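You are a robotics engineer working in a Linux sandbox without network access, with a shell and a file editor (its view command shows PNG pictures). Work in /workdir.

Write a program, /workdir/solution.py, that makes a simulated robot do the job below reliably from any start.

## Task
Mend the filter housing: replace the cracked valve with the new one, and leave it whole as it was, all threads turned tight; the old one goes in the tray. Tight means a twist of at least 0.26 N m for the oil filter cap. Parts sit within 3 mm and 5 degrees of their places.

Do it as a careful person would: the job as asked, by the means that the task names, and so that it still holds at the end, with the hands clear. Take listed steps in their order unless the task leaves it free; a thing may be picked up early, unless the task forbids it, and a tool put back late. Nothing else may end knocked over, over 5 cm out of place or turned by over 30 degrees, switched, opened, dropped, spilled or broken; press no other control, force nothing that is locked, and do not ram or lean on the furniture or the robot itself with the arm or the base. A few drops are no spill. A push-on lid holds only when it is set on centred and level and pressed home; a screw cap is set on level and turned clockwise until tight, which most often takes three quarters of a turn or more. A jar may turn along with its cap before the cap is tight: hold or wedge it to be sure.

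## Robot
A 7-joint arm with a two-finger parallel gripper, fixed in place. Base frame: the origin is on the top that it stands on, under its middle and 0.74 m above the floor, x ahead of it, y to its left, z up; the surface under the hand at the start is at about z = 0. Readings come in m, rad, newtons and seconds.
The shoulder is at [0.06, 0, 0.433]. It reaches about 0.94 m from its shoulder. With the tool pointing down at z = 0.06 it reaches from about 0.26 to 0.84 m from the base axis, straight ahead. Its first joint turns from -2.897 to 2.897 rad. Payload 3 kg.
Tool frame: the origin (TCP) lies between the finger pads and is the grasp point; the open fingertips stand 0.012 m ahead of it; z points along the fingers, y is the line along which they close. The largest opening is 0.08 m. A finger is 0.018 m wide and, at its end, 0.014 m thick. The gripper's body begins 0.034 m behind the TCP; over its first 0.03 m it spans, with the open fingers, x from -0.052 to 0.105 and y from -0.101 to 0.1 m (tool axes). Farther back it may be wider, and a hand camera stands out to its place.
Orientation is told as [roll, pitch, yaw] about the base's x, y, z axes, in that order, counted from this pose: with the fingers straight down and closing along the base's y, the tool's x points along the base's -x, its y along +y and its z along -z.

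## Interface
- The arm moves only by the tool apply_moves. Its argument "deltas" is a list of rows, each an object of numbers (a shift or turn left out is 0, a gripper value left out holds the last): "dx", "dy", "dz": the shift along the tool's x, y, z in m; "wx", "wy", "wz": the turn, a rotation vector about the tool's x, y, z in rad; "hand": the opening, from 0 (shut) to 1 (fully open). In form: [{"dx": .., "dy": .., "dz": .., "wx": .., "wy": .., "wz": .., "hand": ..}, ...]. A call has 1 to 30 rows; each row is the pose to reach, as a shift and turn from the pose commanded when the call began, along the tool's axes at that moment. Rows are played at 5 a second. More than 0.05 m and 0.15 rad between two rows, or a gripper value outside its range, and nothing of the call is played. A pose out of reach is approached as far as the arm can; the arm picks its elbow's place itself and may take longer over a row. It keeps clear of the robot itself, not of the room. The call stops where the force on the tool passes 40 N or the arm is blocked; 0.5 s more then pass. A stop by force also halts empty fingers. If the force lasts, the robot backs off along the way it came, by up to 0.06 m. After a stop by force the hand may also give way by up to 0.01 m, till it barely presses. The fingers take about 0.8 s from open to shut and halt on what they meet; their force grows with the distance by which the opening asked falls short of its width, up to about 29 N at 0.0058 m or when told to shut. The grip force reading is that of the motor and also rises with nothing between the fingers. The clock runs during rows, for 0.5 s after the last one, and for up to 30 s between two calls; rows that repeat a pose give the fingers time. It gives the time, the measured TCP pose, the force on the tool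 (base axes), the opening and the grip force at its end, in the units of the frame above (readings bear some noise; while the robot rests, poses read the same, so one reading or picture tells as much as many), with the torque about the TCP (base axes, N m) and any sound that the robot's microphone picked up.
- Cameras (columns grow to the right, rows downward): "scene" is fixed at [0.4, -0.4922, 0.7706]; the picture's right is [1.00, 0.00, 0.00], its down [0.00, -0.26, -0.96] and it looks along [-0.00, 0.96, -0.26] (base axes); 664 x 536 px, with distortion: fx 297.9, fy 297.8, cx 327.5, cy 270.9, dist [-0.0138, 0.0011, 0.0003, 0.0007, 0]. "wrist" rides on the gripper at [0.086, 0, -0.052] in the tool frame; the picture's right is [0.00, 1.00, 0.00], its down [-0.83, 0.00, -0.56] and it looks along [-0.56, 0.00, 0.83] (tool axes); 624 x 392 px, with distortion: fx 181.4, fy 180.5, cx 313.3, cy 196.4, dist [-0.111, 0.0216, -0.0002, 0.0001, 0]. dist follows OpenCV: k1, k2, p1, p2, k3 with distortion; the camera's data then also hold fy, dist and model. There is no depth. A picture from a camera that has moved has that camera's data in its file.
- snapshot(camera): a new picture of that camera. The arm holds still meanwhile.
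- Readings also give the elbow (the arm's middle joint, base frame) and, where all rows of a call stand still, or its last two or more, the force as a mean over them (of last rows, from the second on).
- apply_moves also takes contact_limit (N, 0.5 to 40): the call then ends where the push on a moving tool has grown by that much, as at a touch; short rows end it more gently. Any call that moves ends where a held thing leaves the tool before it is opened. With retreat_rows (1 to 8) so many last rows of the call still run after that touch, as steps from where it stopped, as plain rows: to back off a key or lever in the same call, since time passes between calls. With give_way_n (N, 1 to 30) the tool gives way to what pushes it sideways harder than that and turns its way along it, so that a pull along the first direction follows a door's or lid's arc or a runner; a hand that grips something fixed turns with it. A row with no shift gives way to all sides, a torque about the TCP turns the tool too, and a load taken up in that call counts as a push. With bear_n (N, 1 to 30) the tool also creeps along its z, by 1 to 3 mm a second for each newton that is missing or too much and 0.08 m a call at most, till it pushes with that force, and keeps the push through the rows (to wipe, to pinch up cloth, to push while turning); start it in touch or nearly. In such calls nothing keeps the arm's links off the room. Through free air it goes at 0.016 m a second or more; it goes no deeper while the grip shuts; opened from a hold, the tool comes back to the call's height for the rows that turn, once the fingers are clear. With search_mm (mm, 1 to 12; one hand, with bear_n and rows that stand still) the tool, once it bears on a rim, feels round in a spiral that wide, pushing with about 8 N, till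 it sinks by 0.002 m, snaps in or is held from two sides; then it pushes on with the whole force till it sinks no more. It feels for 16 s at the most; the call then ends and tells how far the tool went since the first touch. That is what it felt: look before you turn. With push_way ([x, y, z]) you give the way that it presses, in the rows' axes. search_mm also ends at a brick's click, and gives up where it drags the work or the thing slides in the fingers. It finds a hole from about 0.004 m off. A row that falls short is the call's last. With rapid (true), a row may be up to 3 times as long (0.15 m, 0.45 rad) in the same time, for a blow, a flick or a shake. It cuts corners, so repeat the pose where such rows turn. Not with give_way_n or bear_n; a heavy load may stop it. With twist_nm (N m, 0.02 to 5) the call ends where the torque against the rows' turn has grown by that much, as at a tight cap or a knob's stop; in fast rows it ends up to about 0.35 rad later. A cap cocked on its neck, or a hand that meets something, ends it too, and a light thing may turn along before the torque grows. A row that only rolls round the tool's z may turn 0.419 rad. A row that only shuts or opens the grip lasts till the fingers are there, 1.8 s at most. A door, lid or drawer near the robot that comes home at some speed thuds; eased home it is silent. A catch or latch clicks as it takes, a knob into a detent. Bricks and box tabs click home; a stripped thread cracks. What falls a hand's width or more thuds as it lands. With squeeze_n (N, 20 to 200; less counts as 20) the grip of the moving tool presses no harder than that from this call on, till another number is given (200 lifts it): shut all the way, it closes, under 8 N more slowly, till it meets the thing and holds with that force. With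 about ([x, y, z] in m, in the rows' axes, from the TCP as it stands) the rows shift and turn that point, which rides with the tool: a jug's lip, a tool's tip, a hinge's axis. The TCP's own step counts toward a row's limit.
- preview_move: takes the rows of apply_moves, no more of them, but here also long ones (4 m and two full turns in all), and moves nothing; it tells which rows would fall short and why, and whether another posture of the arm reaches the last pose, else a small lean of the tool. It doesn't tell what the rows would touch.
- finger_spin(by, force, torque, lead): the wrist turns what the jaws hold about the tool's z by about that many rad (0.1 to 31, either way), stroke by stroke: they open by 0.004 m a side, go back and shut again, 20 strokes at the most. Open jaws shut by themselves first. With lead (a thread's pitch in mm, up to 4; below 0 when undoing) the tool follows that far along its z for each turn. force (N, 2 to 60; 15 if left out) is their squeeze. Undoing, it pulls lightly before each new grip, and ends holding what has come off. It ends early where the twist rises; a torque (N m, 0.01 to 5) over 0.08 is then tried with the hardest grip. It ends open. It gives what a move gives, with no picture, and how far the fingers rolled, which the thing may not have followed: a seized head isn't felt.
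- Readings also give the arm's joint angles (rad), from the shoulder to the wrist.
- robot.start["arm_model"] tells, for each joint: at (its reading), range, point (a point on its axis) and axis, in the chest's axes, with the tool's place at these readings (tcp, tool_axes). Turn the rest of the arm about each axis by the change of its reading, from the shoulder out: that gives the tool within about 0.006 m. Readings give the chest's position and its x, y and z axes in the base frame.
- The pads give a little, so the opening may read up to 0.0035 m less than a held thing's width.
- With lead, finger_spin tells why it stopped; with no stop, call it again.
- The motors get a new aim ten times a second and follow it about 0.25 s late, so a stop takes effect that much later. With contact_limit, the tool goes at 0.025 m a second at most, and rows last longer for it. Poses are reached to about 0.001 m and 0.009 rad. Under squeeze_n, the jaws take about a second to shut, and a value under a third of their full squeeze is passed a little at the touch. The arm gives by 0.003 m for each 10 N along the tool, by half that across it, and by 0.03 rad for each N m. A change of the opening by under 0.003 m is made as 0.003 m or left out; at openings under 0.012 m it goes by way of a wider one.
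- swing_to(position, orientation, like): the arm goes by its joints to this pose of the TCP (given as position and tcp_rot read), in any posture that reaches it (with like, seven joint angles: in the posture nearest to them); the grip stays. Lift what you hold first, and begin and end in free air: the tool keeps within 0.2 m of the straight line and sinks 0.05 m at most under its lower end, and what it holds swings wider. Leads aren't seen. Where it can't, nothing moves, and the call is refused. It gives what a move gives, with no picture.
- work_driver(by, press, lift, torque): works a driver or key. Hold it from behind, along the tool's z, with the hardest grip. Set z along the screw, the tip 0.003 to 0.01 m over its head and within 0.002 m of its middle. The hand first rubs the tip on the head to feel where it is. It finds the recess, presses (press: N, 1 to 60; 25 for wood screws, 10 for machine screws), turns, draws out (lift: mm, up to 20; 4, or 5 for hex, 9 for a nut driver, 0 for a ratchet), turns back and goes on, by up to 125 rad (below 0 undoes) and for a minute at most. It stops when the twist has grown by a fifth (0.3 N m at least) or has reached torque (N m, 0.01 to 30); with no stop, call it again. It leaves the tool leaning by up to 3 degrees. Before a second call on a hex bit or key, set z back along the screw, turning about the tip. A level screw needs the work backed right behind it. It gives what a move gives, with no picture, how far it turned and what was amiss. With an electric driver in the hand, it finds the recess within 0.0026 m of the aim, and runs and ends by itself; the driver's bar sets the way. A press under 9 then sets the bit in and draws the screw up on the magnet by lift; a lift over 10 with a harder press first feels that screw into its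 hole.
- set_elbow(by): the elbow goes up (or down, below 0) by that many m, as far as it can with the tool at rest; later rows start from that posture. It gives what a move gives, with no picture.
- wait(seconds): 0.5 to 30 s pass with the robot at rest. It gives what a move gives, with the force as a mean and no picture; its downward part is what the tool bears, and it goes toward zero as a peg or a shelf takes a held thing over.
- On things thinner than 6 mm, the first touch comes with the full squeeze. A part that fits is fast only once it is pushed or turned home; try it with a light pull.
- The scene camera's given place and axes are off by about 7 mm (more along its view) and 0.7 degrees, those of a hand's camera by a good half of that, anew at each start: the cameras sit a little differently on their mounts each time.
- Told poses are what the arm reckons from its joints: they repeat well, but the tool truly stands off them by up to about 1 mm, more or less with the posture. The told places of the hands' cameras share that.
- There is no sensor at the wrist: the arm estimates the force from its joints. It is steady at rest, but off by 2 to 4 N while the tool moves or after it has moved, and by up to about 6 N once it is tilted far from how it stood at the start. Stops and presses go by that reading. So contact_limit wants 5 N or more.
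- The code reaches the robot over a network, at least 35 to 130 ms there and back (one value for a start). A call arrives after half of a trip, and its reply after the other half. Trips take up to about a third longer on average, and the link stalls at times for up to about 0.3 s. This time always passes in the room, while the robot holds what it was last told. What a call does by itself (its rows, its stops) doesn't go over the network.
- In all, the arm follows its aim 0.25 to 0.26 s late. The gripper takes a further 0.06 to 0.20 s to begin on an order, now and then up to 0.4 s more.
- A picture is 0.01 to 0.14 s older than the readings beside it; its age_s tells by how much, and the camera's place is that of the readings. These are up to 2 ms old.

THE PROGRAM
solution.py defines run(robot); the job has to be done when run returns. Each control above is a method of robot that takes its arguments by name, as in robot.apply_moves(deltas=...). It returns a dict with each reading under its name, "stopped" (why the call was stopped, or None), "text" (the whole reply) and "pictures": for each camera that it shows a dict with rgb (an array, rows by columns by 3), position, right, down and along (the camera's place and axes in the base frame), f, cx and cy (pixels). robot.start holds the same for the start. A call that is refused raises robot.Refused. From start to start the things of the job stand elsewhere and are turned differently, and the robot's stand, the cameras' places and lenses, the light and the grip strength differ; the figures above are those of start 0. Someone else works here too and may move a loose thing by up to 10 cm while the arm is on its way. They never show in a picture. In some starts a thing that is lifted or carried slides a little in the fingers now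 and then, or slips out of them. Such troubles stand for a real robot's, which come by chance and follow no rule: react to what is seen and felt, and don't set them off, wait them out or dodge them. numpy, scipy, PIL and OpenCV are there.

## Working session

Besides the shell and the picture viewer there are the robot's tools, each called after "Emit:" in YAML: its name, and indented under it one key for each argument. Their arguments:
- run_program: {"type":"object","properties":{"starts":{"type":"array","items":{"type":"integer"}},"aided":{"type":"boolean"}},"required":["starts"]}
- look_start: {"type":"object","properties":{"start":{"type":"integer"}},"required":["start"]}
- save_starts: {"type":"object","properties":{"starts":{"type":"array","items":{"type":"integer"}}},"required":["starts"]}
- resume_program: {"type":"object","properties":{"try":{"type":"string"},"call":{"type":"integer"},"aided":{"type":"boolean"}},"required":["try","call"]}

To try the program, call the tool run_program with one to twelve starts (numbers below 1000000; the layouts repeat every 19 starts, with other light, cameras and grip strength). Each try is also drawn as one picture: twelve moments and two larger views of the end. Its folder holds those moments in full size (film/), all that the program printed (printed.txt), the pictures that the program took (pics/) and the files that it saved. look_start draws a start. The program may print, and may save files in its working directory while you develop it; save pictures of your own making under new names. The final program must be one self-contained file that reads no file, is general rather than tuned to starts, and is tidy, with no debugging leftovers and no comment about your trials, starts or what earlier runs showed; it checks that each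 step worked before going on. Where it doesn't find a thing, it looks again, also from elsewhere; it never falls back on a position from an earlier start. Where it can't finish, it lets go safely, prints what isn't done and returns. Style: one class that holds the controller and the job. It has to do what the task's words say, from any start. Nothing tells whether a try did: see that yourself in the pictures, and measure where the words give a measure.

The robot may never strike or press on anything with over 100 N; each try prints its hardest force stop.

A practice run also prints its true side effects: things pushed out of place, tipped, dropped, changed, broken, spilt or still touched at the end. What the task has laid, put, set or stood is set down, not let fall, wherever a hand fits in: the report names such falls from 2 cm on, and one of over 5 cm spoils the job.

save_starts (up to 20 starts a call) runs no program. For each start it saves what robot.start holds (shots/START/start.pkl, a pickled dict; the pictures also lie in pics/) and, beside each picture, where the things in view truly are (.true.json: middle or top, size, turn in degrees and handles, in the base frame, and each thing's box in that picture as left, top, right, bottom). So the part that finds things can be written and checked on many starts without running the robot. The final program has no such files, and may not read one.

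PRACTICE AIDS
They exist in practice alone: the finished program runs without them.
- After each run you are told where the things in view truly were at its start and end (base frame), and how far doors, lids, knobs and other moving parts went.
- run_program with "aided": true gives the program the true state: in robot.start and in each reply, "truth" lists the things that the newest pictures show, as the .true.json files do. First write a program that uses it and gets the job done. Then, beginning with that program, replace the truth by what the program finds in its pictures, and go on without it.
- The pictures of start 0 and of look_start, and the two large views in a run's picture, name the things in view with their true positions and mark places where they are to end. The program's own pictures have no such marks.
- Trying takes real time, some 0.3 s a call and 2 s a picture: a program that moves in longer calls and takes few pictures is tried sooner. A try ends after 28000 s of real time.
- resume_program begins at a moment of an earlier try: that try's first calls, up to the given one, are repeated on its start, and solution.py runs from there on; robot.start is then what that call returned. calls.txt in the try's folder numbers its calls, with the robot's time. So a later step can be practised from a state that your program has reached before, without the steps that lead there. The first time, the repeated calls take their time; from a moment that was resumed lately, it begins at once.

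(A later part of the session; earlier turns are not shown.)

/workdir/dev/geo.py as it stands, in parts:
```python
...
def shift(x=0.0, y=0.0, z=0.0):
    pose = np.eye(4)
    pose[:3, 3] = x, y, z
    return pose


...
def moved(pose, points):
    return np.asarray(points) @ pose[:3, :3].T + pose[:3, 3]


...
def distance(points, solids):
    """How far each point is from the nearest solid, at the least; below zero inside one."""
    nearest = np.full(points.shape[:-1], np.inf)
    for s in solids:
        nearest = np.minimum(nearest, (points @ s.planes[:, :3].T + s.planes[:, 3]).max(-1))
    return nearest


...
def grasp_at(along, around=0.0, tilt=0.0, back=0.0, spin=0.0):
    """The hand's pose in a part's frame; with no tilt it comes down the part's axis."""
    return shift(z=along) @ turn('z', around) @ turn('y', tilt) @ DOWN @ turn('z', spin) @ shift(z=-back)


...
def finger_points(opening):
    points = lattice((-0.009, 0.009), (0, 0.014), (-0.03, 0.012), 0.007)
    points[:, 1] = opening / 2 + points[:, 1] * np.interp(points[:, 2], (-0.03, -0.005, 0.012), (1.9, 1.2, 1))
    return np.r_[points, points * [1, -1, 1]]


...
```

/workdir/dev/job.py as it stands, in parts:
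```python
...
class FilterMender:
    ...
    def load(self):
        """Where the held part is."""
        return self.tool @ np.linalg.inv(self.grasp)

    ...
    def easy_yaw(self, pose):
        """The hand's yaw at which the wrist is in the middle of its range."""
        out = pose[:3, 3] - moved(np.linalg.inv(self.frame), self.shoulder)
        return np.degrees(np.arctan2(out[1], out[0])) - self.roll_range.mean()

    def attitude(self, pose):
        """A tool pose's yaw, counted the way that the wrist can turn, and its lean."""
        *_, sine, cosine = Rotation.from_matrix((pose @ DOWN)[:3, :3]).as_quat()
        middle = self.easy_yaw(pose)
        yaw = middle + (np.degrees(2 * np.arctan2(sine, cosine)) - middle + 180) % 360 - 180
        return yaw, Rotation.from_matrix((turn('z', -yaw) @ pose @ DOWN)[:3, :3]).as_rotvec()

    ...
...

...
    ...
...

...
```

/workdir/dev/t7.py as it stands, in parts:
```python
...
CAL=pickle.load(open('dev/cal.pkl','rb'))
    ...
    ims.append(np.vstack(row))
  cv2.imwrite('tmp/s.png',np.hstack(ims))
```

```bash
        self.set_fingers(min(opening, 0.08), squeeze_n=200)

    def probe(self, expected):
        """The height of whatever stands on the housing's axis, felt with shut fingers."""
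        self.travel(hand_at(0, 0, expected + 0.03, 60), 0)
        self.set_fingers(0)
        self.feel(hand_at(0, 0, expected + 0.016, 60), 0.002) or self.feel(hand_at(0, 0, expected + 0.006, 60))
        height = self.tool[2, 3] - 0.012
        self.rise(0.02)
        return height

    # ------------------------------------------------------------ room and reach

    def obstacles(self, *but):
        solids = HOUSING + placed(STAND, np.linalg.inv(self.frame))
        for thing in self.things:
            if thing.pose is not None and not any(thing is other for other in but):
                solids = solids + placed(thing.solids, thing.pose)
        return solids

    def wrist(self, pose):
        """The wrist joint's place, and balls (middle, radius) that cover the links around it."""
        shoulder = moved(np.linalg.inv(self.frame), self.shoulder)
        flange = moved(pose, [0, 0, -0.21])
        forearm = unit(flange - (shoulder + 0.35 * (flange - shoulder) * [1, 1, 0] + [0, 0, 0.25]))
        side = unit(np.cross(forearm, pose[:3, 2]))
        joint = flange - 0.088 * np.cross(pose[:3, 2], side)
        middles = [moved(pose, [0, 0, -0.14]), flange, moved(pose, [0, 0, -0.25]), joint, joint + 0.085 * side,
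                   joint + 0.07 * side - 0.1 * forearm, joint - 0.2 * forearm]
        return np.linalg.norm(joint - shoulder), np.array(middles), np.array([0.05, 0.06, 0.05, 0.065, 0.055, 0.06, 0.07])

    def within_reach(self, pose):
        spare_roll = np.ptp(self.roll_range) / 2 - abs(self.attitude(pose)[0] - self.easy_yaw(pose))
        return spare_roll > 15 and 0.26 < self.wrist(pose)[0] < self.arm_length - 0.015

    def clearance(self, pose, opening, solids, load=None, floor=0.001):
        """The room around the hand; below zero where it would touch.  Fingers need only a little."""
        fingers, palm = moved(pose, finger_points(opening)), moved(pose, PALM)
        if load is not None:
            palm = np.r_[palm, moved(pose, load)]
        if fingers[:, 2].min() < floor:
            return -1.0
        _, middles, radii = self.wrist(pose)
        near = [s for s in solids if (s.planes @ pose[:, 3]).max() < 0.17]
        return min(3 * distance(fingers, near).min(), distance(palm, near).min(), palm[:, 2].min(),
                   (np.minimum(distance(middles, solids), middles[:, 2]) - radii).min())

    def choose(self, options, room, enough, least, what):
        """The first option with enough room, else the roomiest."""
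        best, most = None, least
        for option in options:
            found = room(option)
            if found >= enough:
                return option
            if found > most:
                best, most = option, found
        if best is None:
            raise Trouble(f'there is no room {what}')
        return best

    def room_at(self, pose, opening, solids):
        return self.clearance(pose, opening, solids) if self.within_reach(pose) else -1.0

    # ------------------------------------------------------------ seeing

    def picture(self, camera='wrist'):
        view = read_picture(self.robot.snapshot(camera=camera)['pictures'][camera], camera == 'wrist')
        view.pose = np.linalg.inv(self.frame) @ view.told @ (self.mount if view.on_hand else np.eye(4))
        return view

    def picture_from(self, pose):
        self.travel(pose)
        return self.picture()

    def find_housing(self):
        self.move(shift(z=max(0.36 - self.tool[2, 3], 0)) @ self.tool)
        start = self.tool
        for camera, swing in (('scene', 0), ('wrist', 0), ('wrist', 90), ('wrist', -90)):
            self.frame = np.eye(4)
            if swing:
                self.move(hand_at(*start[:3, 3], self.easy_yaw(start) + swing))
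            for _, guess in self.housing_guesses(self.picture(camera), start[:3, 3], 0.6, 0.006)[:2]:
                self.frame = guess
                overview = hand_at(0.14, 0.04, 0.33, 90)
                if not self.within_reach(overview):
                    continue
                self.move(overview)
                view = self.picture()
                score, guess = self.housing_guesses(view, (0, 0), 0.3, 0.004)[0]
                if score > 2.0:
                    self.frame = self.frame @ guess
                    if self.calibrate(view):
                        return
        raise Trouble('the housing was not found')

    def housing_guesses(self, view, centre, half, step):
        grid = plan_grid(centre, half, step)
        found = match([view], grid, HOUSING_PATTERN, np.arange(0, 360, 1000 * step), placed(STAND, np.linalg.inv(self.frame)))
        return [guess for guess in peaks(grid, *found, 2, 0.12) if guess[0] > 1.5] or [(0, self.frame)]

    def calibrate(self, overview):
        """Fit the housing's place and the camera's true seat on the hand to views from all round."""
        views = [overview]
        for pose in (hand_at(0, 0, 0.22, 90), hand_at(0.1, 0, 0.22, 0), hand_at(0, -0.02, 0.22, -90),
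                     hand_at(0.14, 0.02, 0.31, -90)):
            self.move(pose)
            views.append(self.picture())

        def corrected(numbers):
            return self.frame @ shift(*numbers[:2]) @ twist([0, 0, numbers[2]]), nudge(numbers[3:])

        def model(numbers, view):
            frame, mount = corrected(numbers)
            return np.eye(4), np.linalg.inv(frame) @ view.told @ mount

        screens = placed(CAP, self.cap.seat) + [PIPE, box((0.046, 0.128), (-0.037, 0.037), (0, 0.0545))]
        numbers, share = fit_outlines(views, [([PLATE], (-0.34, -0.33, -0.33)), ([COOLER_TOP], (0.34, 0.33, 0.33))], model,
                                      np.array([0.01, 0.01, 0.05, 0.005, 0.005, 0.007, 0.008, 0.008, 0.008]),
                                      (14, 10, 7, 5, 4, 3, 2), screens)
        if share < 0.6:
            return False
        self.frame, self.mount = corrected(numbers)
        for view in views:
            view.pose = np.linalg.inv(self.frame) @ view.told @ self.mount
        for part in (self.cap, self.element, self.old):
            part.pose = part.seat
        self.find_furniture(views)
        self.find_part(self.new, views)
        return True

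    def screens(self, *but):
        """What is tall enough to hide things."""
        return [s for s in self.obstacles(*but) if s.corners[:, 2].max() > 0.04]

    def find_furniture(self, views):
        grid = plan_grid((0.12, 0.05), 0.42, 0.004)
        screens = self.screens(self.leaflet)
        for thing, yaws, least in ((self.leaflet, range(0, 360, 2), 0.9), (self.tray, range(0, 180, 2), 0.45),
                                   (self.holder, range(0, 180, 3), 0.45)):
            score, pose = peaks(grid, *match(views, grid, thing.pattern, yaws, screens), 1, 0)[0]
            if score > least:
                thing.pose = pose

    def resting(self, part, flat):
        """A part's pose at a place and heading on the table; a valve lies on its flange and far end."""
        if part.solids is not VALVE:
            return flat
        low = [s for s in self.obstacles(self.old, self.new) if s.corners[:, 2].max() < 0.01]

        def support(x, half):
            rim = moved(flat, [(x, y, 0.001) for y in (-half, 0, half)])
            return max([0] + [s.corners[:, 2].max() for s in low if distance(rim, [s]).min() < 0])

        flange, end = support(-0.034, 0.004) + 0.016, support(0.046, 0.003) + 0.009
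        slope = np.degrees(np.arctan2(flange - end, 0.082))
        return flat @ shift(-0.034, 0, flange) @ turn('y', 90 + slope) @ shift(z=-0.016)

    def find_part(self, part, views, centre=(0.1, 0.0), half=0.38):
        """Look for a loose part on the table; tells whether it was found."""
        lying = part.solids is VALVE
        screens = self.screens(part)
        grid = plan_grid(centre, half, 0.0025)
        scores, yaws = match(views, grid, part.pattern, range(0, 360, 6) if lying else [0], screens)
        scores[distance(grid + [0, 0, 0.012], self.obstacles(part)) < 0.003] = -np.inf
        best, found = 0.55, None
        for score, flat in peaks(grid, scores, yaws, 4, 0.04):
            for start in ([flat, flat @ turn('z', 180)] if lying else [flat]) * int(score > 0.45):
                base = np.linalg.inv(start) @ self.resting(part, start)

                def place(numbers):
                    return start @ shift(*numbers[:2]) @ twist([0, 0, numbers[2] * lying])

                numbers, share = fit_outlines(views, [(part.solids, part.tone)],
                                              lambda numbers, view: (place(numbers) @ base, view.pose),
                                              np.array([0.005, 0.005, 0.1]), (6, 4, 2), screens)
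                if share > best:
                    best, found = share, place(numbers)
            if best > 0.7:
                break
        if found is not None:
            part.pose = self.resting(part, found)
        return found is not None

    def look_around(self, *parts):
        """Take stock from above, and again from elsewhere for parts that weren't seen."""
        views = []
        for spots in (((0.14, 0.02, 0.32, -90), (0.14, 0.04, 0.33, 90)), ((0.0, -0.1, 0.3, 0), (0.26, -0.04, 0.3, 0)),
                      ((-0.05, -0.12, 0.3, 90), (0.2, 0.12, 0.33, 0))):
            poses = [hand_at(*spot) for spot in spots]
            poses.sort(key=lambda pose: abs(self.attitude(pose)[0] - self.attitude(self.tool)[0]))
            fresh = [self.picture_from(pose) for pose in poses if self.within_reach(pose)]
            if not views:
                self.find_furniture(fresh)
            views += fresh
            parts = [part for part in parts if not self.find_part(part, views)]
            if not parts:
                return
        raise Trouble(f'the {parts[0].name} was not found')

    def confirm(self, part):
        """Look at a part from where the hand is; tells whether it still is where it was."""
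        before = part.pose
        if not self.find_part(part, [self.picture()], before[:3, 3], 0.18):
            part.pose = None
            return False
        return np.linalg.norm(moved(part.pose, [[0, 0, 0], [0, 0, 0.1]]) - moved(before, [[0, 0, 0], [0, 0, 0.1]]), axis=1).max() < 0.008

    def check_hold(self):
        """See how the valve really lies in the fingers."""
        view, load = self.picture(), self.load
        numbers, share = fit_outlines([view], [(VALVE, self.held.tone)],
                                      lambda n, view: (self.tool @ nudge([n[0], 0, n[1], 0, n[2], 0]) @ np.linalg.inv(self.grasp), view.pose),
                                      np.array([0.003, 0.003, 0.05]), (12, 8, 5, 3, 2))
        return numbers, share

    # ------------------------------------------------------------ handling

    def take(self, part, plan):
        """Pick a loose part up; plan() gives the grasp, the opening and the width to expect."""
        for _ in range(5):
            if part.pose is None:
                self.look_around(part)
            grasp, opening, width = plan()
            self.travel(shift(z=0.05) @ part.pose @ grasp, opening)
            if not self.confirm(part):
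                continue
            goal = part.pose @ grasp
            self.move(shift(z=0.025) @ goal)
            touched = self.feel(goal, 0.002)
            if not (touched and self.tool[2, 3] > goal[2, 3] + 0.003) and self.shut_on(part, grasp, width):
                return
            self.let_go(opening)
            self.rise(0.05)
            part.pose = None
        raise Trouble(f'the {part.name} could not be gripped')

    def set_down(self, pose, opening):
        """Carry the held part to a pose and lower it till it rests."""
        goal = pose @ self.grasp
        self.travel(shift(z=0.02) @ goal)
        if not self.feel(shift(z=0.006) @ goal, 0.002) and not self.feel(shift(z=-0.012) @ goal):
            raise Trouble(f'nothing was felt under the {self.held.name}')
        self.let_go(opening)
        self.rise(0.04)

    def top_grasp(self, part, along, opening, yaws, pose=None):
        """The roomiest grasp from above among those at the given yaws of the part."""
        pose, solids = part.pose if pose is None else pose, self.obstacles(part)
        grasps = sorted((grasp_at(along, yaw) for yaw in yaws),
                        key=lambda grasp: abs(self.attitude(pose @ grasp)[0] - self.easy_yaw(pose)))
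        return self.choose(grasps, lambda grasp: self.room_at(pose @ grasp, opening, solids), 0.015, 0.003,
                           f'to grip the {part.name}')

    def park(self, opening):
        """Stand the held part on the table, clear of the places where the hand has to work."""
        part, solids = self.held, self.obstacles(self.held)
        working = self.old.seat @ self.valve_grasp(90)
        corners = np.vstack([s.corners for s in part.solids])

        def room(pose):
            body = placed(part.solids, pose)
            loose = np.vstack([s.corners for s in placed(VALVE, self.new.pose)]) if self.new.pose is not None else corners + 9
            return min(distance(moved(pose, corners), solids).min() - 0.015, self.clearance(working, 0.04, body),
                       distance(loose, body).min() / 3, self.room_at(pose @ self.grasp, opening, solids))

        spots = [shift(x, y) @ turn('z', yaw - self.attitude(self.grasp)[0]) for y in (-0.16, -0.175, 0.16, -0.13, 0.13)
                 for x in np.arange(-0.13, 0.2, 0.02) for yaw in (0, 90)]
        self.set_down(self.choose(spots, room, 0.018, 0.003, f'to put the {part.name} down'), opening)

    @staticmethod
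    def valve_grasp(around, tilt=70, back=0.005):
        """The grasp for work at the seat: near the valve's far end, with the camera toward its flange."""
        return grasp_at(0.085, around, -tilt, back)

    def seat_pose(self, grasp):
        """The valve's seated pose, turned so that the hand has room."""
        solids = self.obstacles(self.old, self.new)
        poses = [self.new.seat @ turn('z', yaw - self.attitude(grasp)[0]) for yaw in (90, 75, 105, 60, 120, -90, -75, -60, 150, 180)]
        return self.choose(poses, lambda pose: self.room_at(pose @ grasp, 0.04, solids), 0.015, 0.004, 'to work at the seat')

    def lying_grasps(self):
        """All ways to pick up a lying valve, as (grasp, opening, width)."""
        for back, opening in ((0.005, 0.034), (0.007, 0.027)):
            for lean, along, flip in product((0, 15, -15, 30, -30, 40, -40), (0.05, 0.035, 0.065, 0.027, 0.085, 0.092), (0, 1)):
                yield grasp_at(along, 0, -90 + lean, back, 180 * flip), opening, 0.018

    def lay_valve(self, spots, also=lambda pose: 1.0):
        """Lay the held valve down at the first of the spots (place and heading) where there is room."""
        part, solids = self.held, self.obstacles(self.held)
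        hand_side = -self.grasp[:2, 2]
        self.grasp = turn('z', 180 - np.degrees(np.arctan2(hand_side[1], hand_side[0]))) @ self.grasp
        walls = [s for s in solids if s.corners[:, 2].max() > 0.005]
        corners = np.vstack([s.corners for s in VALVE])

        def room(pose):
            free = distance(moved(pose, corners), walls).min()
            return free if free < 0.003 else min(free, self.room_at(shift(z=0.006) @ pose @ self.grasp, 0.03, solids), also(pose))

        self.set_down(self.choose((self.resting(part, spot) for spot in spots), room, 0.012, 0.003,
                                  f'to lay the {part.name} down'), self.held_gap + 0.014)

    # ------------------------------------------------------------ steps

    def stroke_start(self):
        """The yaw, on a pair of the hexagon's flats, from which the wrist can turn half a turn."""
        return 60 * round((self.easy_yaw(np.eye(4)) - 105) / 60)

    def unscrew_cap(self):
        cap, yaw = self.cap, self.stroke_start()
        height = cap.seat[2, 3] + self.HEX_GRIP
        self.travel(hand_at(0, 0, height + 0.03, yaw), 0.045)
        for stroke in range(12):
            self.move(hand_at(0, 0, height, yaw))
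            if not self.shut_on(cap, grasp_at(self.HEX_GRIP)):
                raise Trouble('the cap could not be gripped')
            self.screw(180, 10 if stroke == 0 else 0)
            height, resting = height + self.PITCH / 2, self.lift_force
            if stroke >= 1:
                self.play([shift(z=0.003) @ self.tool] * 3)
                if self.lift_force - resting > -5:
                    return
                self.play([shift(z=-0.003) @ self.tool])
            self.let_go(0.045)
        raise Trouble('the cap does not come off')

    def screw(self, degrees, slow=0, pace=7.4, **options):
        """Turn the held cap along its thread, the first degrees slowly; above zero undoes it."""
        start, way = self.tool, np.sign(degrees)
        angles = np.r_[np.arange(2, slow, 2), np.linspace(slow, abs(degrees), int(np.ceil((abs(degrees) - slow) / pace)) + 1)[1:]]
        return self.play([shift(z=way * angle / 360 * self.PITCH) @ start @ turn('z', -way * angle)
                          for angle in np.r_[angles, angles[-1], angles[-1]]], **options)

    def remove_cap(self):
        self.unscrew_cap()
        self.rise(0.152 - self.load[2, 3], 0.012)
        self.park(0.045)

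    def remove_element(self):
        grasp = self.top_grasp(self.element, 0.078, 0.08, range(0, 360, 15))
        goal = self.element.seat @ grasp
        self.travel(shift(z=0.04) @ goal, 0.08)
        if self.feel(goal, 0.003) or not self.shut_on(self.element, grasp):
            raise Trouble('the element could not be gripped')
        self.rise(0.096, 0.006)
        self.park(0.08)

    def remove_valve(self):
        grasp = self.valve_grasp(0, back=0.002)
        goal = self.seat_pose(grasp) @ grasp
        self.travel(shift(z=0.04) @ goal, 0.04)
        if self.feel(goal, 0.003) or not self.shut_on(self.old, grasp):
            raise Trouble('the old valve could not be gripped')
        self.rise(0.018, 0.002)
        self.rise(0.03)
        self.lay_valve(self.tray.pose @ turn('z', yaw) @ shift(x, 0) for x in (0, -0.01, 0.01) for yaw in (0, 180))

    def fetch_valve(self):
        """Get the new valve into the grasp for the seat, laying it in a freer place first if need be."""
        valve = self.new
        seat_grasps = [(self.valve_grasp(0, tilt, back), opening, 0.018)
                       for back, opening in ((0.006, 0.036), (0.006, 0.028)) for tilt in (70, 75, 62)]

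        def best(options, pose, least):
            solids = self.obstacles(valve)
            return self.choose(options, lambda option: self.room_at(pose @ option[0], option[1], solids), 0.012, least,
                               'to grip the new valve')

        for _ in range(3):
            self.look_around(valve)
            try:
                return self.take(valve, lambda: best(seat_grasps, valve.pose, 0.007))
            except Trouble as trouble:
                if 'no room' not in str(trouble):
                    raise
            self.take(valve, lambda: best(self.lying_grasps(), valve.pose, 0.0))
            self.rise(0.03)
            solids = self.obstacles(valve)
            self.lay_valve((shift(x, y) @ turn('z', yaw) for y in (-0.15, -0.13, -0.17, 0.13) for x in np.arange(0.12, -0.14, -0.02)
                            for yaw in range(0, 360, 30)),
                           lambda pose: self.room_at(pose @ seat_grasps[0][0], 0.04, solids) - 0.002)
        raise Trouble('the new valve could not be brought into the right grasp')

    def fit_valve(self):
        self.fetch_valve()
        self.rise(0.04)
        self.check_hold()
        goal = self.seat_pose(self.grasp) @ self.grasp
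        self.travel(shift(z=0.045) @ goal)
        self.check_hold()
        self.heard = ''
        self.feel(shift(z=0.02) @ goal, 0.002) or self.feel(goal)
        if self.load[2, 3] > self.new.seat[2, 3] + 0.009:
            self.press(12, 6)
        self.press(25)
        self.let_go(0.04)
        self.rise(0.04)
        self.probe(0.128)

    def fit_element(self):
        part = self.element
        self.take(part, lambda: (self.top_grasp(part, 0.078, 0.08, range(0, 360, 15)), 0.08, None))
        self.grasp = grasp_at(0.078)
        grasp = self.top_grasp(part, 0.078, 0.08, range(0, 360, 15), part.seat)
        goal = part.seat @ grasp
        self.travel(shift(z=0.094) @ goal)
        self.feel(shift(z=0.085) @ goal, 0.002) or self.feel(shift(z=0.07) @ goal)
        self.press(22, 5)
        self.press(25)
        self.let_go(0.08)
        self.rise(0.04)
        self.probe(0.138)

    def fit_cap(self):
        cap, yaw = self.cap, self.stroke_start() + 180
        cap.pose = shift(*cap.pose[:2, 3])
        self.take(cap, lambda: (self.top_grasp(cap, self.HEX_GRIP, 0.045, range(0, 360, 60)), 0.045, None))
        self.grasp = grasp_at(self.HEX_GRIP)
        self.travel(hand_at(0, 0, 0.264, yaw))
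        self.feel(hand_at(0, 0, 0.255, yaw), 0.002) or self.feel(hand_at(0, 0, 0.245, yaw))
        self.press(8, 6)
        self.press(6)
        for _ in range(10):
            if self.screw(-180, twist_nm=0.3):
                break
            height = self.tool[2, 3]
            self.let_go(0.045)
            self.move(hand_at(0, 0, height, yaw))
            self.shut_on(cap, self.grasp)
        for _ in range(12):
            self.screw(-2)
            if self.reply['wrist_torque'][2] > 0.62:
                break
        self.let_go(0.045)
        self.rise(0.08)

    def run(self):
        self.find_housing()
        self.remove_cap()
        self.remove_element()
        self.remove_valve()
        self.fit_valve()
        self.fit_element()
        self.fit_cap()


def run(robot):
    FilterMender(robot).run()
E
cat > dev/debug.py <<'E'


# ======== development wrapper (never part of the final program)
import pickle, time, traceback, sys
VERBOSE = True
def _f(x, n=0): return ' '.join(f'{v:.{n}f}' for v in np.ravel(x))
class Spy:
    def __init__(s, robot): s._r = robot; s.start = robot.start; s.Refused = robot.Refused; s.truth = {}; s.n = 0; s.log = open('log.txt', 'w'); s.job = None; s.pics = []
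    def say(s, *a): print(*a, file=s.log, flush=True)
    def __getattr__(s, name):
        def call(**kw):
            o = getattr(s._r, name)(**kw); s.n += 1; j = s.job; Fi = np.linalg.inv(j.frame)
            who = '<'.join([f.name for f in traceback.extract_stack()[-2::-1] if f.name not in ('play', 'wrapped', '<lambda>', '<listcomp>')][:3])
            if name == 'snapshot':
                for t in o.get('truth', []): s.truth[t['name']] = t
                s.seen = [t['name'] for t in o.get('truth', [])]
                s.say(s.n, 'snapshot', who)
                s.pics.append(dict(n=s.n, who=who, pic=o['pictures'][kw['camera']], truth=o.get('truth'), frame=j.frame, mount=j.mount, tool=j.tool, grasp=j.grasp, held=j.held and j.held.name, poses={t.name: t.pose for t in j.things}))
            elif 'position' in o:
                extra = [l[:150] for l in o['text'].split('\n') if l.split(':')[0] not in ('time','position','tcp_rot','contact_force','wrist_torque','finger_gap','grasp_force','joint angles','elbow','chest position','chest axes','pictures','truth',"joints allow a turn about the tool's z of",'mean force','stops so far') and not l.startswith('stopped')]
                s.say(s.n, who, 't%.0f' % o['time'], 'p', _f(moved(Fi, o['position']) * 1000, 1), 'F', _f(Fi[:3, :3] @ o.get('mean force', o['contact_force']), 0), 'Tz%.2f' % o['wrist_torque'][2], 'gap%.1f' % (o['finger_gap'] * 1000), 'q', _f(o['joint angles'], 1), (o['stopped'] or '')[:75], *extra)
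            return o
        return call
NAMES = {'cap': 'oil filter cap', 'element': 'filter element', 'old valve': 'cracked valve', 'new valve': 'new valve'}
def true_of(job, part):
    spy = job.robot
    for n, t in spy.truth.items():
        if (n == NAMES[part.name] or part.name in n) and 'centre' in t and n in spy.seen: return moved(np.linalg.inv(job.frame), t['centre']), t['tilt']
    return None, None
def wrap(name, after):
    f = getattr(FilterMender, name)
    def wrapped(self, *a, **k):
        r = f(self, *a, **k); after(self, r, *a, **k); return r
    setattr(FilterMender, name, wrapped)
def _found(j, r, part, views, *a, **k):
    c, tilt = true_of(j, part)
    if r:
        e = moved(part.pose, [0, 0, part.length / 2])
        j.robot.say('   FOUND', part.name, _f(e * 1000, 1), 'err', None if c is None else _f((e - c) * 1000, 1), 'tilt %.0f/%s' % (np.degrees(np.arccos(part.pose[2, 2])), tilt))
    else: j.robot.say('   NOT FOUND', part.name, None if c is None else _f(c * 1000))
wrap('find_part', _found)
def _hold(j, r, *a, **k):
    c, tilt = true_of(j, j.held); e = moved(j.load, [0, 0, 0.05])
    j.robot.say('   HOLD', r, 'err', None if c is None else _f((e - c) * 1000, 1), 'tilt %.1f/%s' % (np.degrees(np.arccos(j.load[2, 2])), tilt))
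wrap('check_hold', _hold)
wrap('probe', lambda j, r, e, *a, **k: j.robot.say('   PROBE %.1f expected %.1f' % (r * 1000, e * 1000)))
def run(robot):
    spy = Spy(robot); job = FilterMender(spy); spy.job = job; t = time.process_time()
    try: job.run()
    except Exception: traceback.print_exc(limit=-3, file=sys.stdout); traceback.print_exc(file=spy.log)
    print('calls', spy.n, 'sim', job.reply['time'], 'cpu', round(time.process_time() - t))
    spy.log.close(); pickle.dump(spy.pics, open('pics.pkl', 'wb'))
E
cat > dev/mk.sh <<'E'
#!/bin/bash
cd /workdir; if [ "$1" = final ]; then cat dev/geo.py dev/job.py > solution.py; else cat dev/geo.py dev/job.py dev/debug.py $1 > solution.py; fi; python3 -c "import ast;ast.parse(open('solution.py').read())"
E
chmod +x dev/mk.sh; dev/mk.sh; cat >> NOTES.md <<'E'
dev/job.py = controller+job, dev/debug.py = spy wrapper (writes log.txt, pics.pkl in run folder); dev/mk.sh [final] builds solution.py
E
cat > dev/t9.py <<'E'
from t7 import *
import importlib.util,types
src=open('dev/geo.py').read()+open('dev/job.py').read(); M=types.ModuleType('m'); exec(src,M.__dict__)
def jobfor(k):
    j=M.FilterMender(SimpleNamespace(start=S[k]['start'])); j.frame,j.mount=CAL[k]
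    for p in (j.cap,j.element,j.old): p.pose=p.seat
    V=views(k); j.find_furniture(V); j.find_part(j.new,V); return j
if __name__=='__main__':
  out={}
  for k in range(19):
    t=time.time(); j=jobfor(k); out[k]={t.name:t.pose for t in j.things}; T={}
    for l in S[k]['log']: T.update({t['name']:t for t in l['truth']})
    e=moved(j.new.pose,[0,0,.05])-moved(np.linalg.inv(j.frame),T['new valve']['centre'])
    j.cap.pose=shift(-.13,-.16); j.element.pose=shift(-.01,-.175); j.old.pose=None; so=j.obstacles(j.new)
    a=[j.room_at(j.new.pose@j.valve_grasp(0,tl,.006),op,so) for op in (.036,.028) for tl in (70,75,62)]
    G=list(j.lying_grasps()); b=[j.room_at(j.new.pose@g,op,so) for g,op,_ in G]
    print(k,np.round(e*1000,1),'direct',np.round(np.array(a)*1000),'any %.0f n>5: %d'%(max(b)*1000,(np.array(b)>.005).sum()),round(time.time()-t,1))
  pickle.dump(out,open('dev/poses.pkl','wb'))
E
python3 dev/t9.py
```

```text
0 [2.4 0.8 0.1] direct [-1000.    14. -1000. -1000.    14. -1000.] any 17 n>5: 15 9.7
1 [2.7 1.  0.1] direct [-1000.   -30. -1000. -1000.   -30. -1000.] any -2 n>5: 0 8.3
2 [0.5 0.3 0.1] direct [-1000.   -55. -1000. -1000.   -55. -1000.] any -4 n>5: 0 8.6
3 [ 1.3 -0.2 -0.3] direct [-1000. -1000. -1000. -1000. -1000. -1000.] any 10 n>5: 6 8.8
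4 [0.9 0.  0.1] direct [-1000. -1000. -1000. -1000. -1000. -1000.] any 23 n>5: 11 9.5
5 [ 1.3 -1.9  0.1] direct [-1000.   -20. -1000. -1000.   -20. -1000.] any 2 n>5: 0 9.2
6 [ 1.4 -1.  -0.3] direct [-1000. -1000. -1000. -1000. -1000. -1000.] any 11 n>5: 3 8.6
7 [2.  0.  0.1] direct [-1000.   -30. -1000. -1000.   -30. -1000.] any -7 n>5: 0 8.2
8 [ 2.1 -0.7  0.1] direct [-1000. -1000. -1000. -1000. -1000. -1000.] any 18 n>5: 10 8.1
9 [ 2.9 -1.2  0.1] direct [-1000.   -24. -1000. -1000.   -24. -1000.] any -5 n>5: 0 7.4
10 [0.1 0.5 0.1] direct [-1000. -1000. -1000. -1000. -1000. -1000.] any -1000 n>5: 0 7.9
11 [1.7 1.2 0.1] direct [-1000. -1000. -1000. -1000. -1000. -1000.] any 26 n>5: 26 6.8
12 [ 1.6 -0.6  0.1] direct [-1000. -1000. -1000. -1000. -1000. -1000.] any -7 n>5: 0 7.0
13 [2.2 1.3 0.1] direct [-1000. -1000. -1000. -1000. -1000. -1000.] any -3 n>5: 0 6.1
14 [0.4 1.4 0.1] direct [-1000.   -53. -1000. -1000.   -53. -1000.] any -3 n>5: 0 6.3
15 [ 2.1 -0.5  0.1] direct [-1000. -1000. -1000. -1000. -1000. -1000.] any -46 n>5: 0 7.0
16 [ 1.3 -0.2 -0.3] direct [-65. -60. -73. -61. -57. -65.] any 13 n>5: 13 6.2
17 [0.4 0.6 0.1] direct [-1000.   -49. -1000. -1000.   -49. -1000.] any -49 n>5: 0 5.9
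18 [1.2 0.9 0.1] direct [-1000. -1000. -1000. -1000. -1000. -1000.] any 4 n>5: 0 6.5
```

```bash
cd /workdir; cat > dev/t10.py <<'E'
from t9 import *
PO=pickle.load(open('dev/poses.pkl','rb'))
def job2(k):
    j=M.FilterMender(SimpleNamespace(start=S[k]['start'])); j.frame,j.mount=CAL[k]
    for t in j.things: t.pose=PO[k][t.name]
    j.cap.pose=shift(-.13,-.16); j.element.pose=shift(-.01,-.175); j.old.pose=None; return j
def terms(j,pose,op,so):
    f,p=moved(pose,M.finger_points(op)),moved(pose,M.PALM); r,m,rad=j.wrist(pose)
    return np.array([distance(f,so).min(),distance(p,so).min(),(distance(m,so)-rad).min(),f[:,2].min(),j.arm_length-r])*1000, j.attitude(pose)[0]-j.easy_yaw(pose)
if __name__=='__main__':
  from itertools import product
  ims=[]
  for k in range(19):
    j=job2(k); so=j.obstacles(j.new); R=[]
    for lean,along,flip in product((0,15,-15,30,-30,40,-40),(.027,.035,.05,.065,.085,.092),(0,1)):
        g=M.grasp_at(along,0,-90+lean,.007,180*flip); t,y=terms(j,j.new.pose@g,.027,so)
        if abs(y)<150 and t[4]>15: R.append((min(3*t[0],t[1],t[2]),lean,along,flip,np.round(t)))
    R.sort(key=lambda r:-r[0]); t,y=terms(j,j.new.pose@j.valve_grasp(0,75,.007),.028,so)
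    P=[]
    for lean,flip in product((0,10,-10),(0,1)):
        g=M.grasp_at(.016,0,-90+lean,.022,90+180*flip); tt,yy=terms(j,j.new.pose@g,.018,so)
        if abs(yy)<150 and tt[4]>15: P.append((round(min(3*tt[0],tt[1],tt[2])),lean,flip))
    print(k,'leaf v%.0f'%(j.leaflet.pose[1,3]*1000),'direct',np.round(t),round(y),'| best',R[0][1:],'| pinch',max(P) if P else None)
    im=np.full((300,360,3),255,np.uint8)
    for s in j.obstacles(): cv2.polylines(im,[cv2.convexHull(np.int32(s.corners[:,:2]*[500,-500]+[130,180]))],True,(0,0,0))
    cv2.putText(im,str(k),(5,20),0,.6,(0,0,255)); ims.append(im)
  ims.append(ims[0]*0); cv2.imwrite('tmp/s.png',np.vstack([np.hstack(ims[i:i+5]) for i in range(0,20,5)]))
E
python3 dev/t10.py
```

```text
0 leaf v230 direct [ 25.  14.  37.   2. 192.] 139 | best (15, 0.092, 0, array([ 22.,  17.,  37.,   2., 197.])) | pinch (25, 10, 0)
1 leaf v174 direct [ -9. -11.  37.   2.  77.] -116 | best (-15, 0.027, 1, array([  4.,  -2.,  20.,   9., 127.])) | pinch (17, 10, 0)
2 leaf v194 direct [ -0. -55. -24.   2.  64.] -32 | best (-30, 0.035, 1, array([ 25.,  -4.,  24.,   6., 220.])) | pinch (13, 0, 1)
3 leaf v198 direct [-13. -12.  46.   8. 205.] 174 | best (-15, 0.035, 1, array([ 16.,  10.,  30.,   9., 102.])) | pinch (1, 0, 1)
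4 leaf v194 direct [  10.   22.   78.    2. -109.] -86 | best (-30, 0.027, 0, array([44., 23., 48.,  7., 27.])) | pinch None
5 leaf v98 direct [ 22. -19.  37.   2. 121.] -5 | best (30, 0.027, 0, array([ 37.,   2.,  25.,   6., 118.])) | pinch (-5, 10, 1)
6 leaf v122 direct [-19. -12.  37.   8. 279.] 166 | best (-30, 0.027, 1, array([  7.,  11.,  27.,   7., 112.])) | pinch (10, 0, 1)
7 leaf v170 direct [-9. -5. 37.  2. 85.] 17 | best (-15, 0.035, 0, array([  2.,  -7.,  48.,   8., 153.])) | pinch (26, 0, 1)
8 leaf v82 direct [ 41.  19.  25.   2. 190.] -171 | best (15, 0.085, 1, array([ 41.,  21.,  25.,   2., 190.])) | pinch (21, -10, 0)
9 leaf v138 direct [ -8. -24.  -1.   2.  44.] 27 | best (0, 0.092, 0, array([-2.,  2., 22.,  4., 63.])) | pinch (20, 0, 1)Traceback (most recent call last):
  File "/workdir/dev/t10.py", line 23, in <module>
    print(k,'leaf v%.0f'%(j.leaflet.pose[1,3]*1000),'direct',np.round(t),round(y),'| best',R[0][1:],'| pinch',max(P) if P else None)
                                                                                           ~^^^
IndexError: list index out of range
```

View /workdir/tmp/s.png

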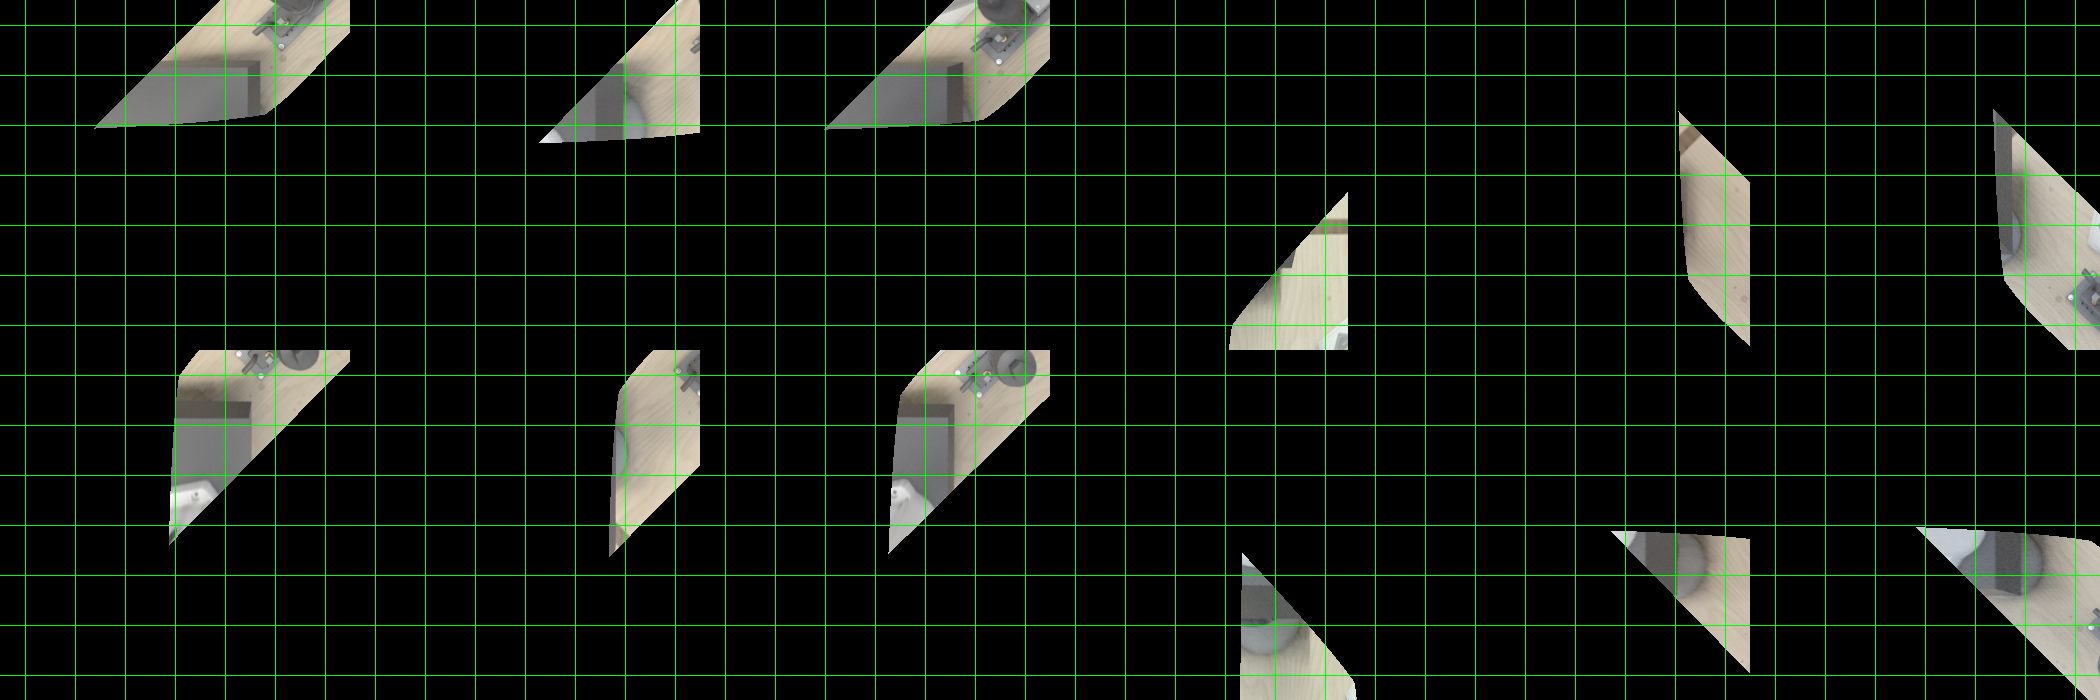

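```bash
cd /workdir; python3 - <<'E'
s=open('dev/t10.py').read()
a=s.index("    for lean,along,flip in product((0,15"); b=s.index("    im=np.full")
s=s[:a]+'''    for lean,along,flip,ar in product((0,15,-15,30,-30,40,-40),(.027,.035,.05,.065,.085,.092),(0,1),(0,-10,10)):
        g=M.grasp_at(along,ar,-90+lean,.007,180*flip); t,y=terms(j,j.new.pose@g,.027,so)
        if abs(y)<150 and t[4]>15 and t[3]>1: R.append((round(min(3*t[0],t[1],t[2])),lean,along,flip,ar,np.round(t)))
    R.sort(key=lambda r:-r[0]); t,y=terms(j,j.new.pose@j.valve_grasp(0,75,.007),.028,so)
    P=[]
    for ar,flip in product((0,15,-15,30,-30,45,-45),(0,1)):
        g=M.grasp_at(.016,ar,-90,.022,90+180*flip); tt,yy=terms(j,j.new.pose@g,.018,so)
        if abs(yy)<150 and tt[4]>15: P.append((round(min(3*tt[0],tt[1],tt[2])),ar,flip))
    print(k,'direct',np.round(t),round(y),'| best',R and R[0],'| pinch',max(P) if P else None)
'''+s[b:]
open('dev/t10.py','w').write(s)
E
python3 dev/t10.py
```

```text
0 direct [ 25.  14.  37.   2. 192.] 139 | best (17, 15, 0.092, 0, 0, array([ 22.,  17.,  37.,   2., 197.])) | pinch (25, -30, 1)
1 direct [ -9. -11.  37.   2.  77.] -116 | best (6, -15, 0.035, 1, -10, array([ 3.,  6., 14.,  3., 95.])) | pinch (10, 15, 0)
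2 direct [ -0. -55. -24.   2.  64.] -32 | best (1, -15, 0.027, 1, 10, array([ 24.,   1.,  47.,   4., 201.])) | pinch (13, 0, 1)
3 direct [-13. -12.  46.   8. 205.] 174 | best (11, -15, 0.05, 1, 10, array([ 10.,  11.,  37.,   4., 129.])) | pinch (3, -15, 1)
4 direct [  10.   22.   78.    2. -109.] -86 | best (23, -30, 0.027, 0, 0, array([44., 23., 48.,  7., 27.])) | pinch (20, 15, 1)
5 direct [ 22. -19.  37.   2. 121.] -5 | best (7, 30, 0.027, 0, 10, array([37.,  7., 33.,  1., 98.])) | pinch (12, 45, 1)
6 direct [-19. -12.  37.   8. 279.] 166 | best (11, -30, 0.027, 1, 0, array([  7.,  11.,  27.,   7., 112.])) | pinch (10, 0, 1)
7 direct [-9. -5. 37.  2. 85.] 17 | best (3, 0, 0.035, 0, 10, array([  6.,   3.,  48.,   4., 107.])) | pinch (26, 0, 1)
8 direct [ 41.  19.  25.   2. 190.] -171 | best (21, 15, 0.085, 1, 0, array([ 41.,  21.,  25.,   2., 190.])) | pinch (24, -15, 1)
9 direct [ -8. -24.  -1.   2.  44.] 27 | best (-5, 0, 0.092, 0, 0, array([-2.,  2., 22.,  4., 63.])) | pinch (20, 0, 1)
10 direct [ 42. -16. -47.   2.  -6.] 48 | best (20, 0, 0.027, 0, -10, array([28., 23., 20.,  5., 26.])) | pinch (17, -15, 1)
11 direct [ 15. -60. -24.   2.  -2.] 31 | best (31, 0, 0.027, 0, -10, array([43., 31., 48.,  5., 59.])) | pinch (17, -15, 1)
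12 direct [ 11.  -9.  32.   2. 152.] 177 | best (3, 0, 0.05, 1, -10, array([ 4.,  3., 46.,  3., 87.])) | pinch (4, 15, 0)
13 direct [  4.  25.  45.   2. -69.] -65 | best (11, 0, 0.035, 0, 10, array([ 4., 12., 11.,  4., 39.])) | pinch (20, 15, 1)
14 direct [ -1. -53. -11.   2. 145.] 58 | best (-1, -15, 0.027, 0, 10, array([15., -1., 47.,  4., 87.])) | pinch (8, 0, 0)
15 direct [ 23.  22. -13.   2. -36.] -93 | best (-10, 15, 0.035, 0, 10, array([ 42., -10., -10.,   2.,  21.])) | pinch (-42, 30, 1)
16 direct [-19. -12.  46.   8. 215.] 99 | best (17, 0, 0.027, 0, -10, array([  8.,  17.,  50.,   6., 158.])) | pinch (15, -30, 0)
17 direct [  4. -49.  30.   2. 171.] 111 | best (-35, 0, 0.027, 0, -10, array([  7., -35.,  23.,   5., 105.])) | pinch (17, -15, 0)
18 direct [ 82.  29.  15.   2. -76.] -47 | best (11, 0, 0.035, 0, 10, array([39., 11., 28.,  4., 28.])) | pinch (23, 30, 0)
```

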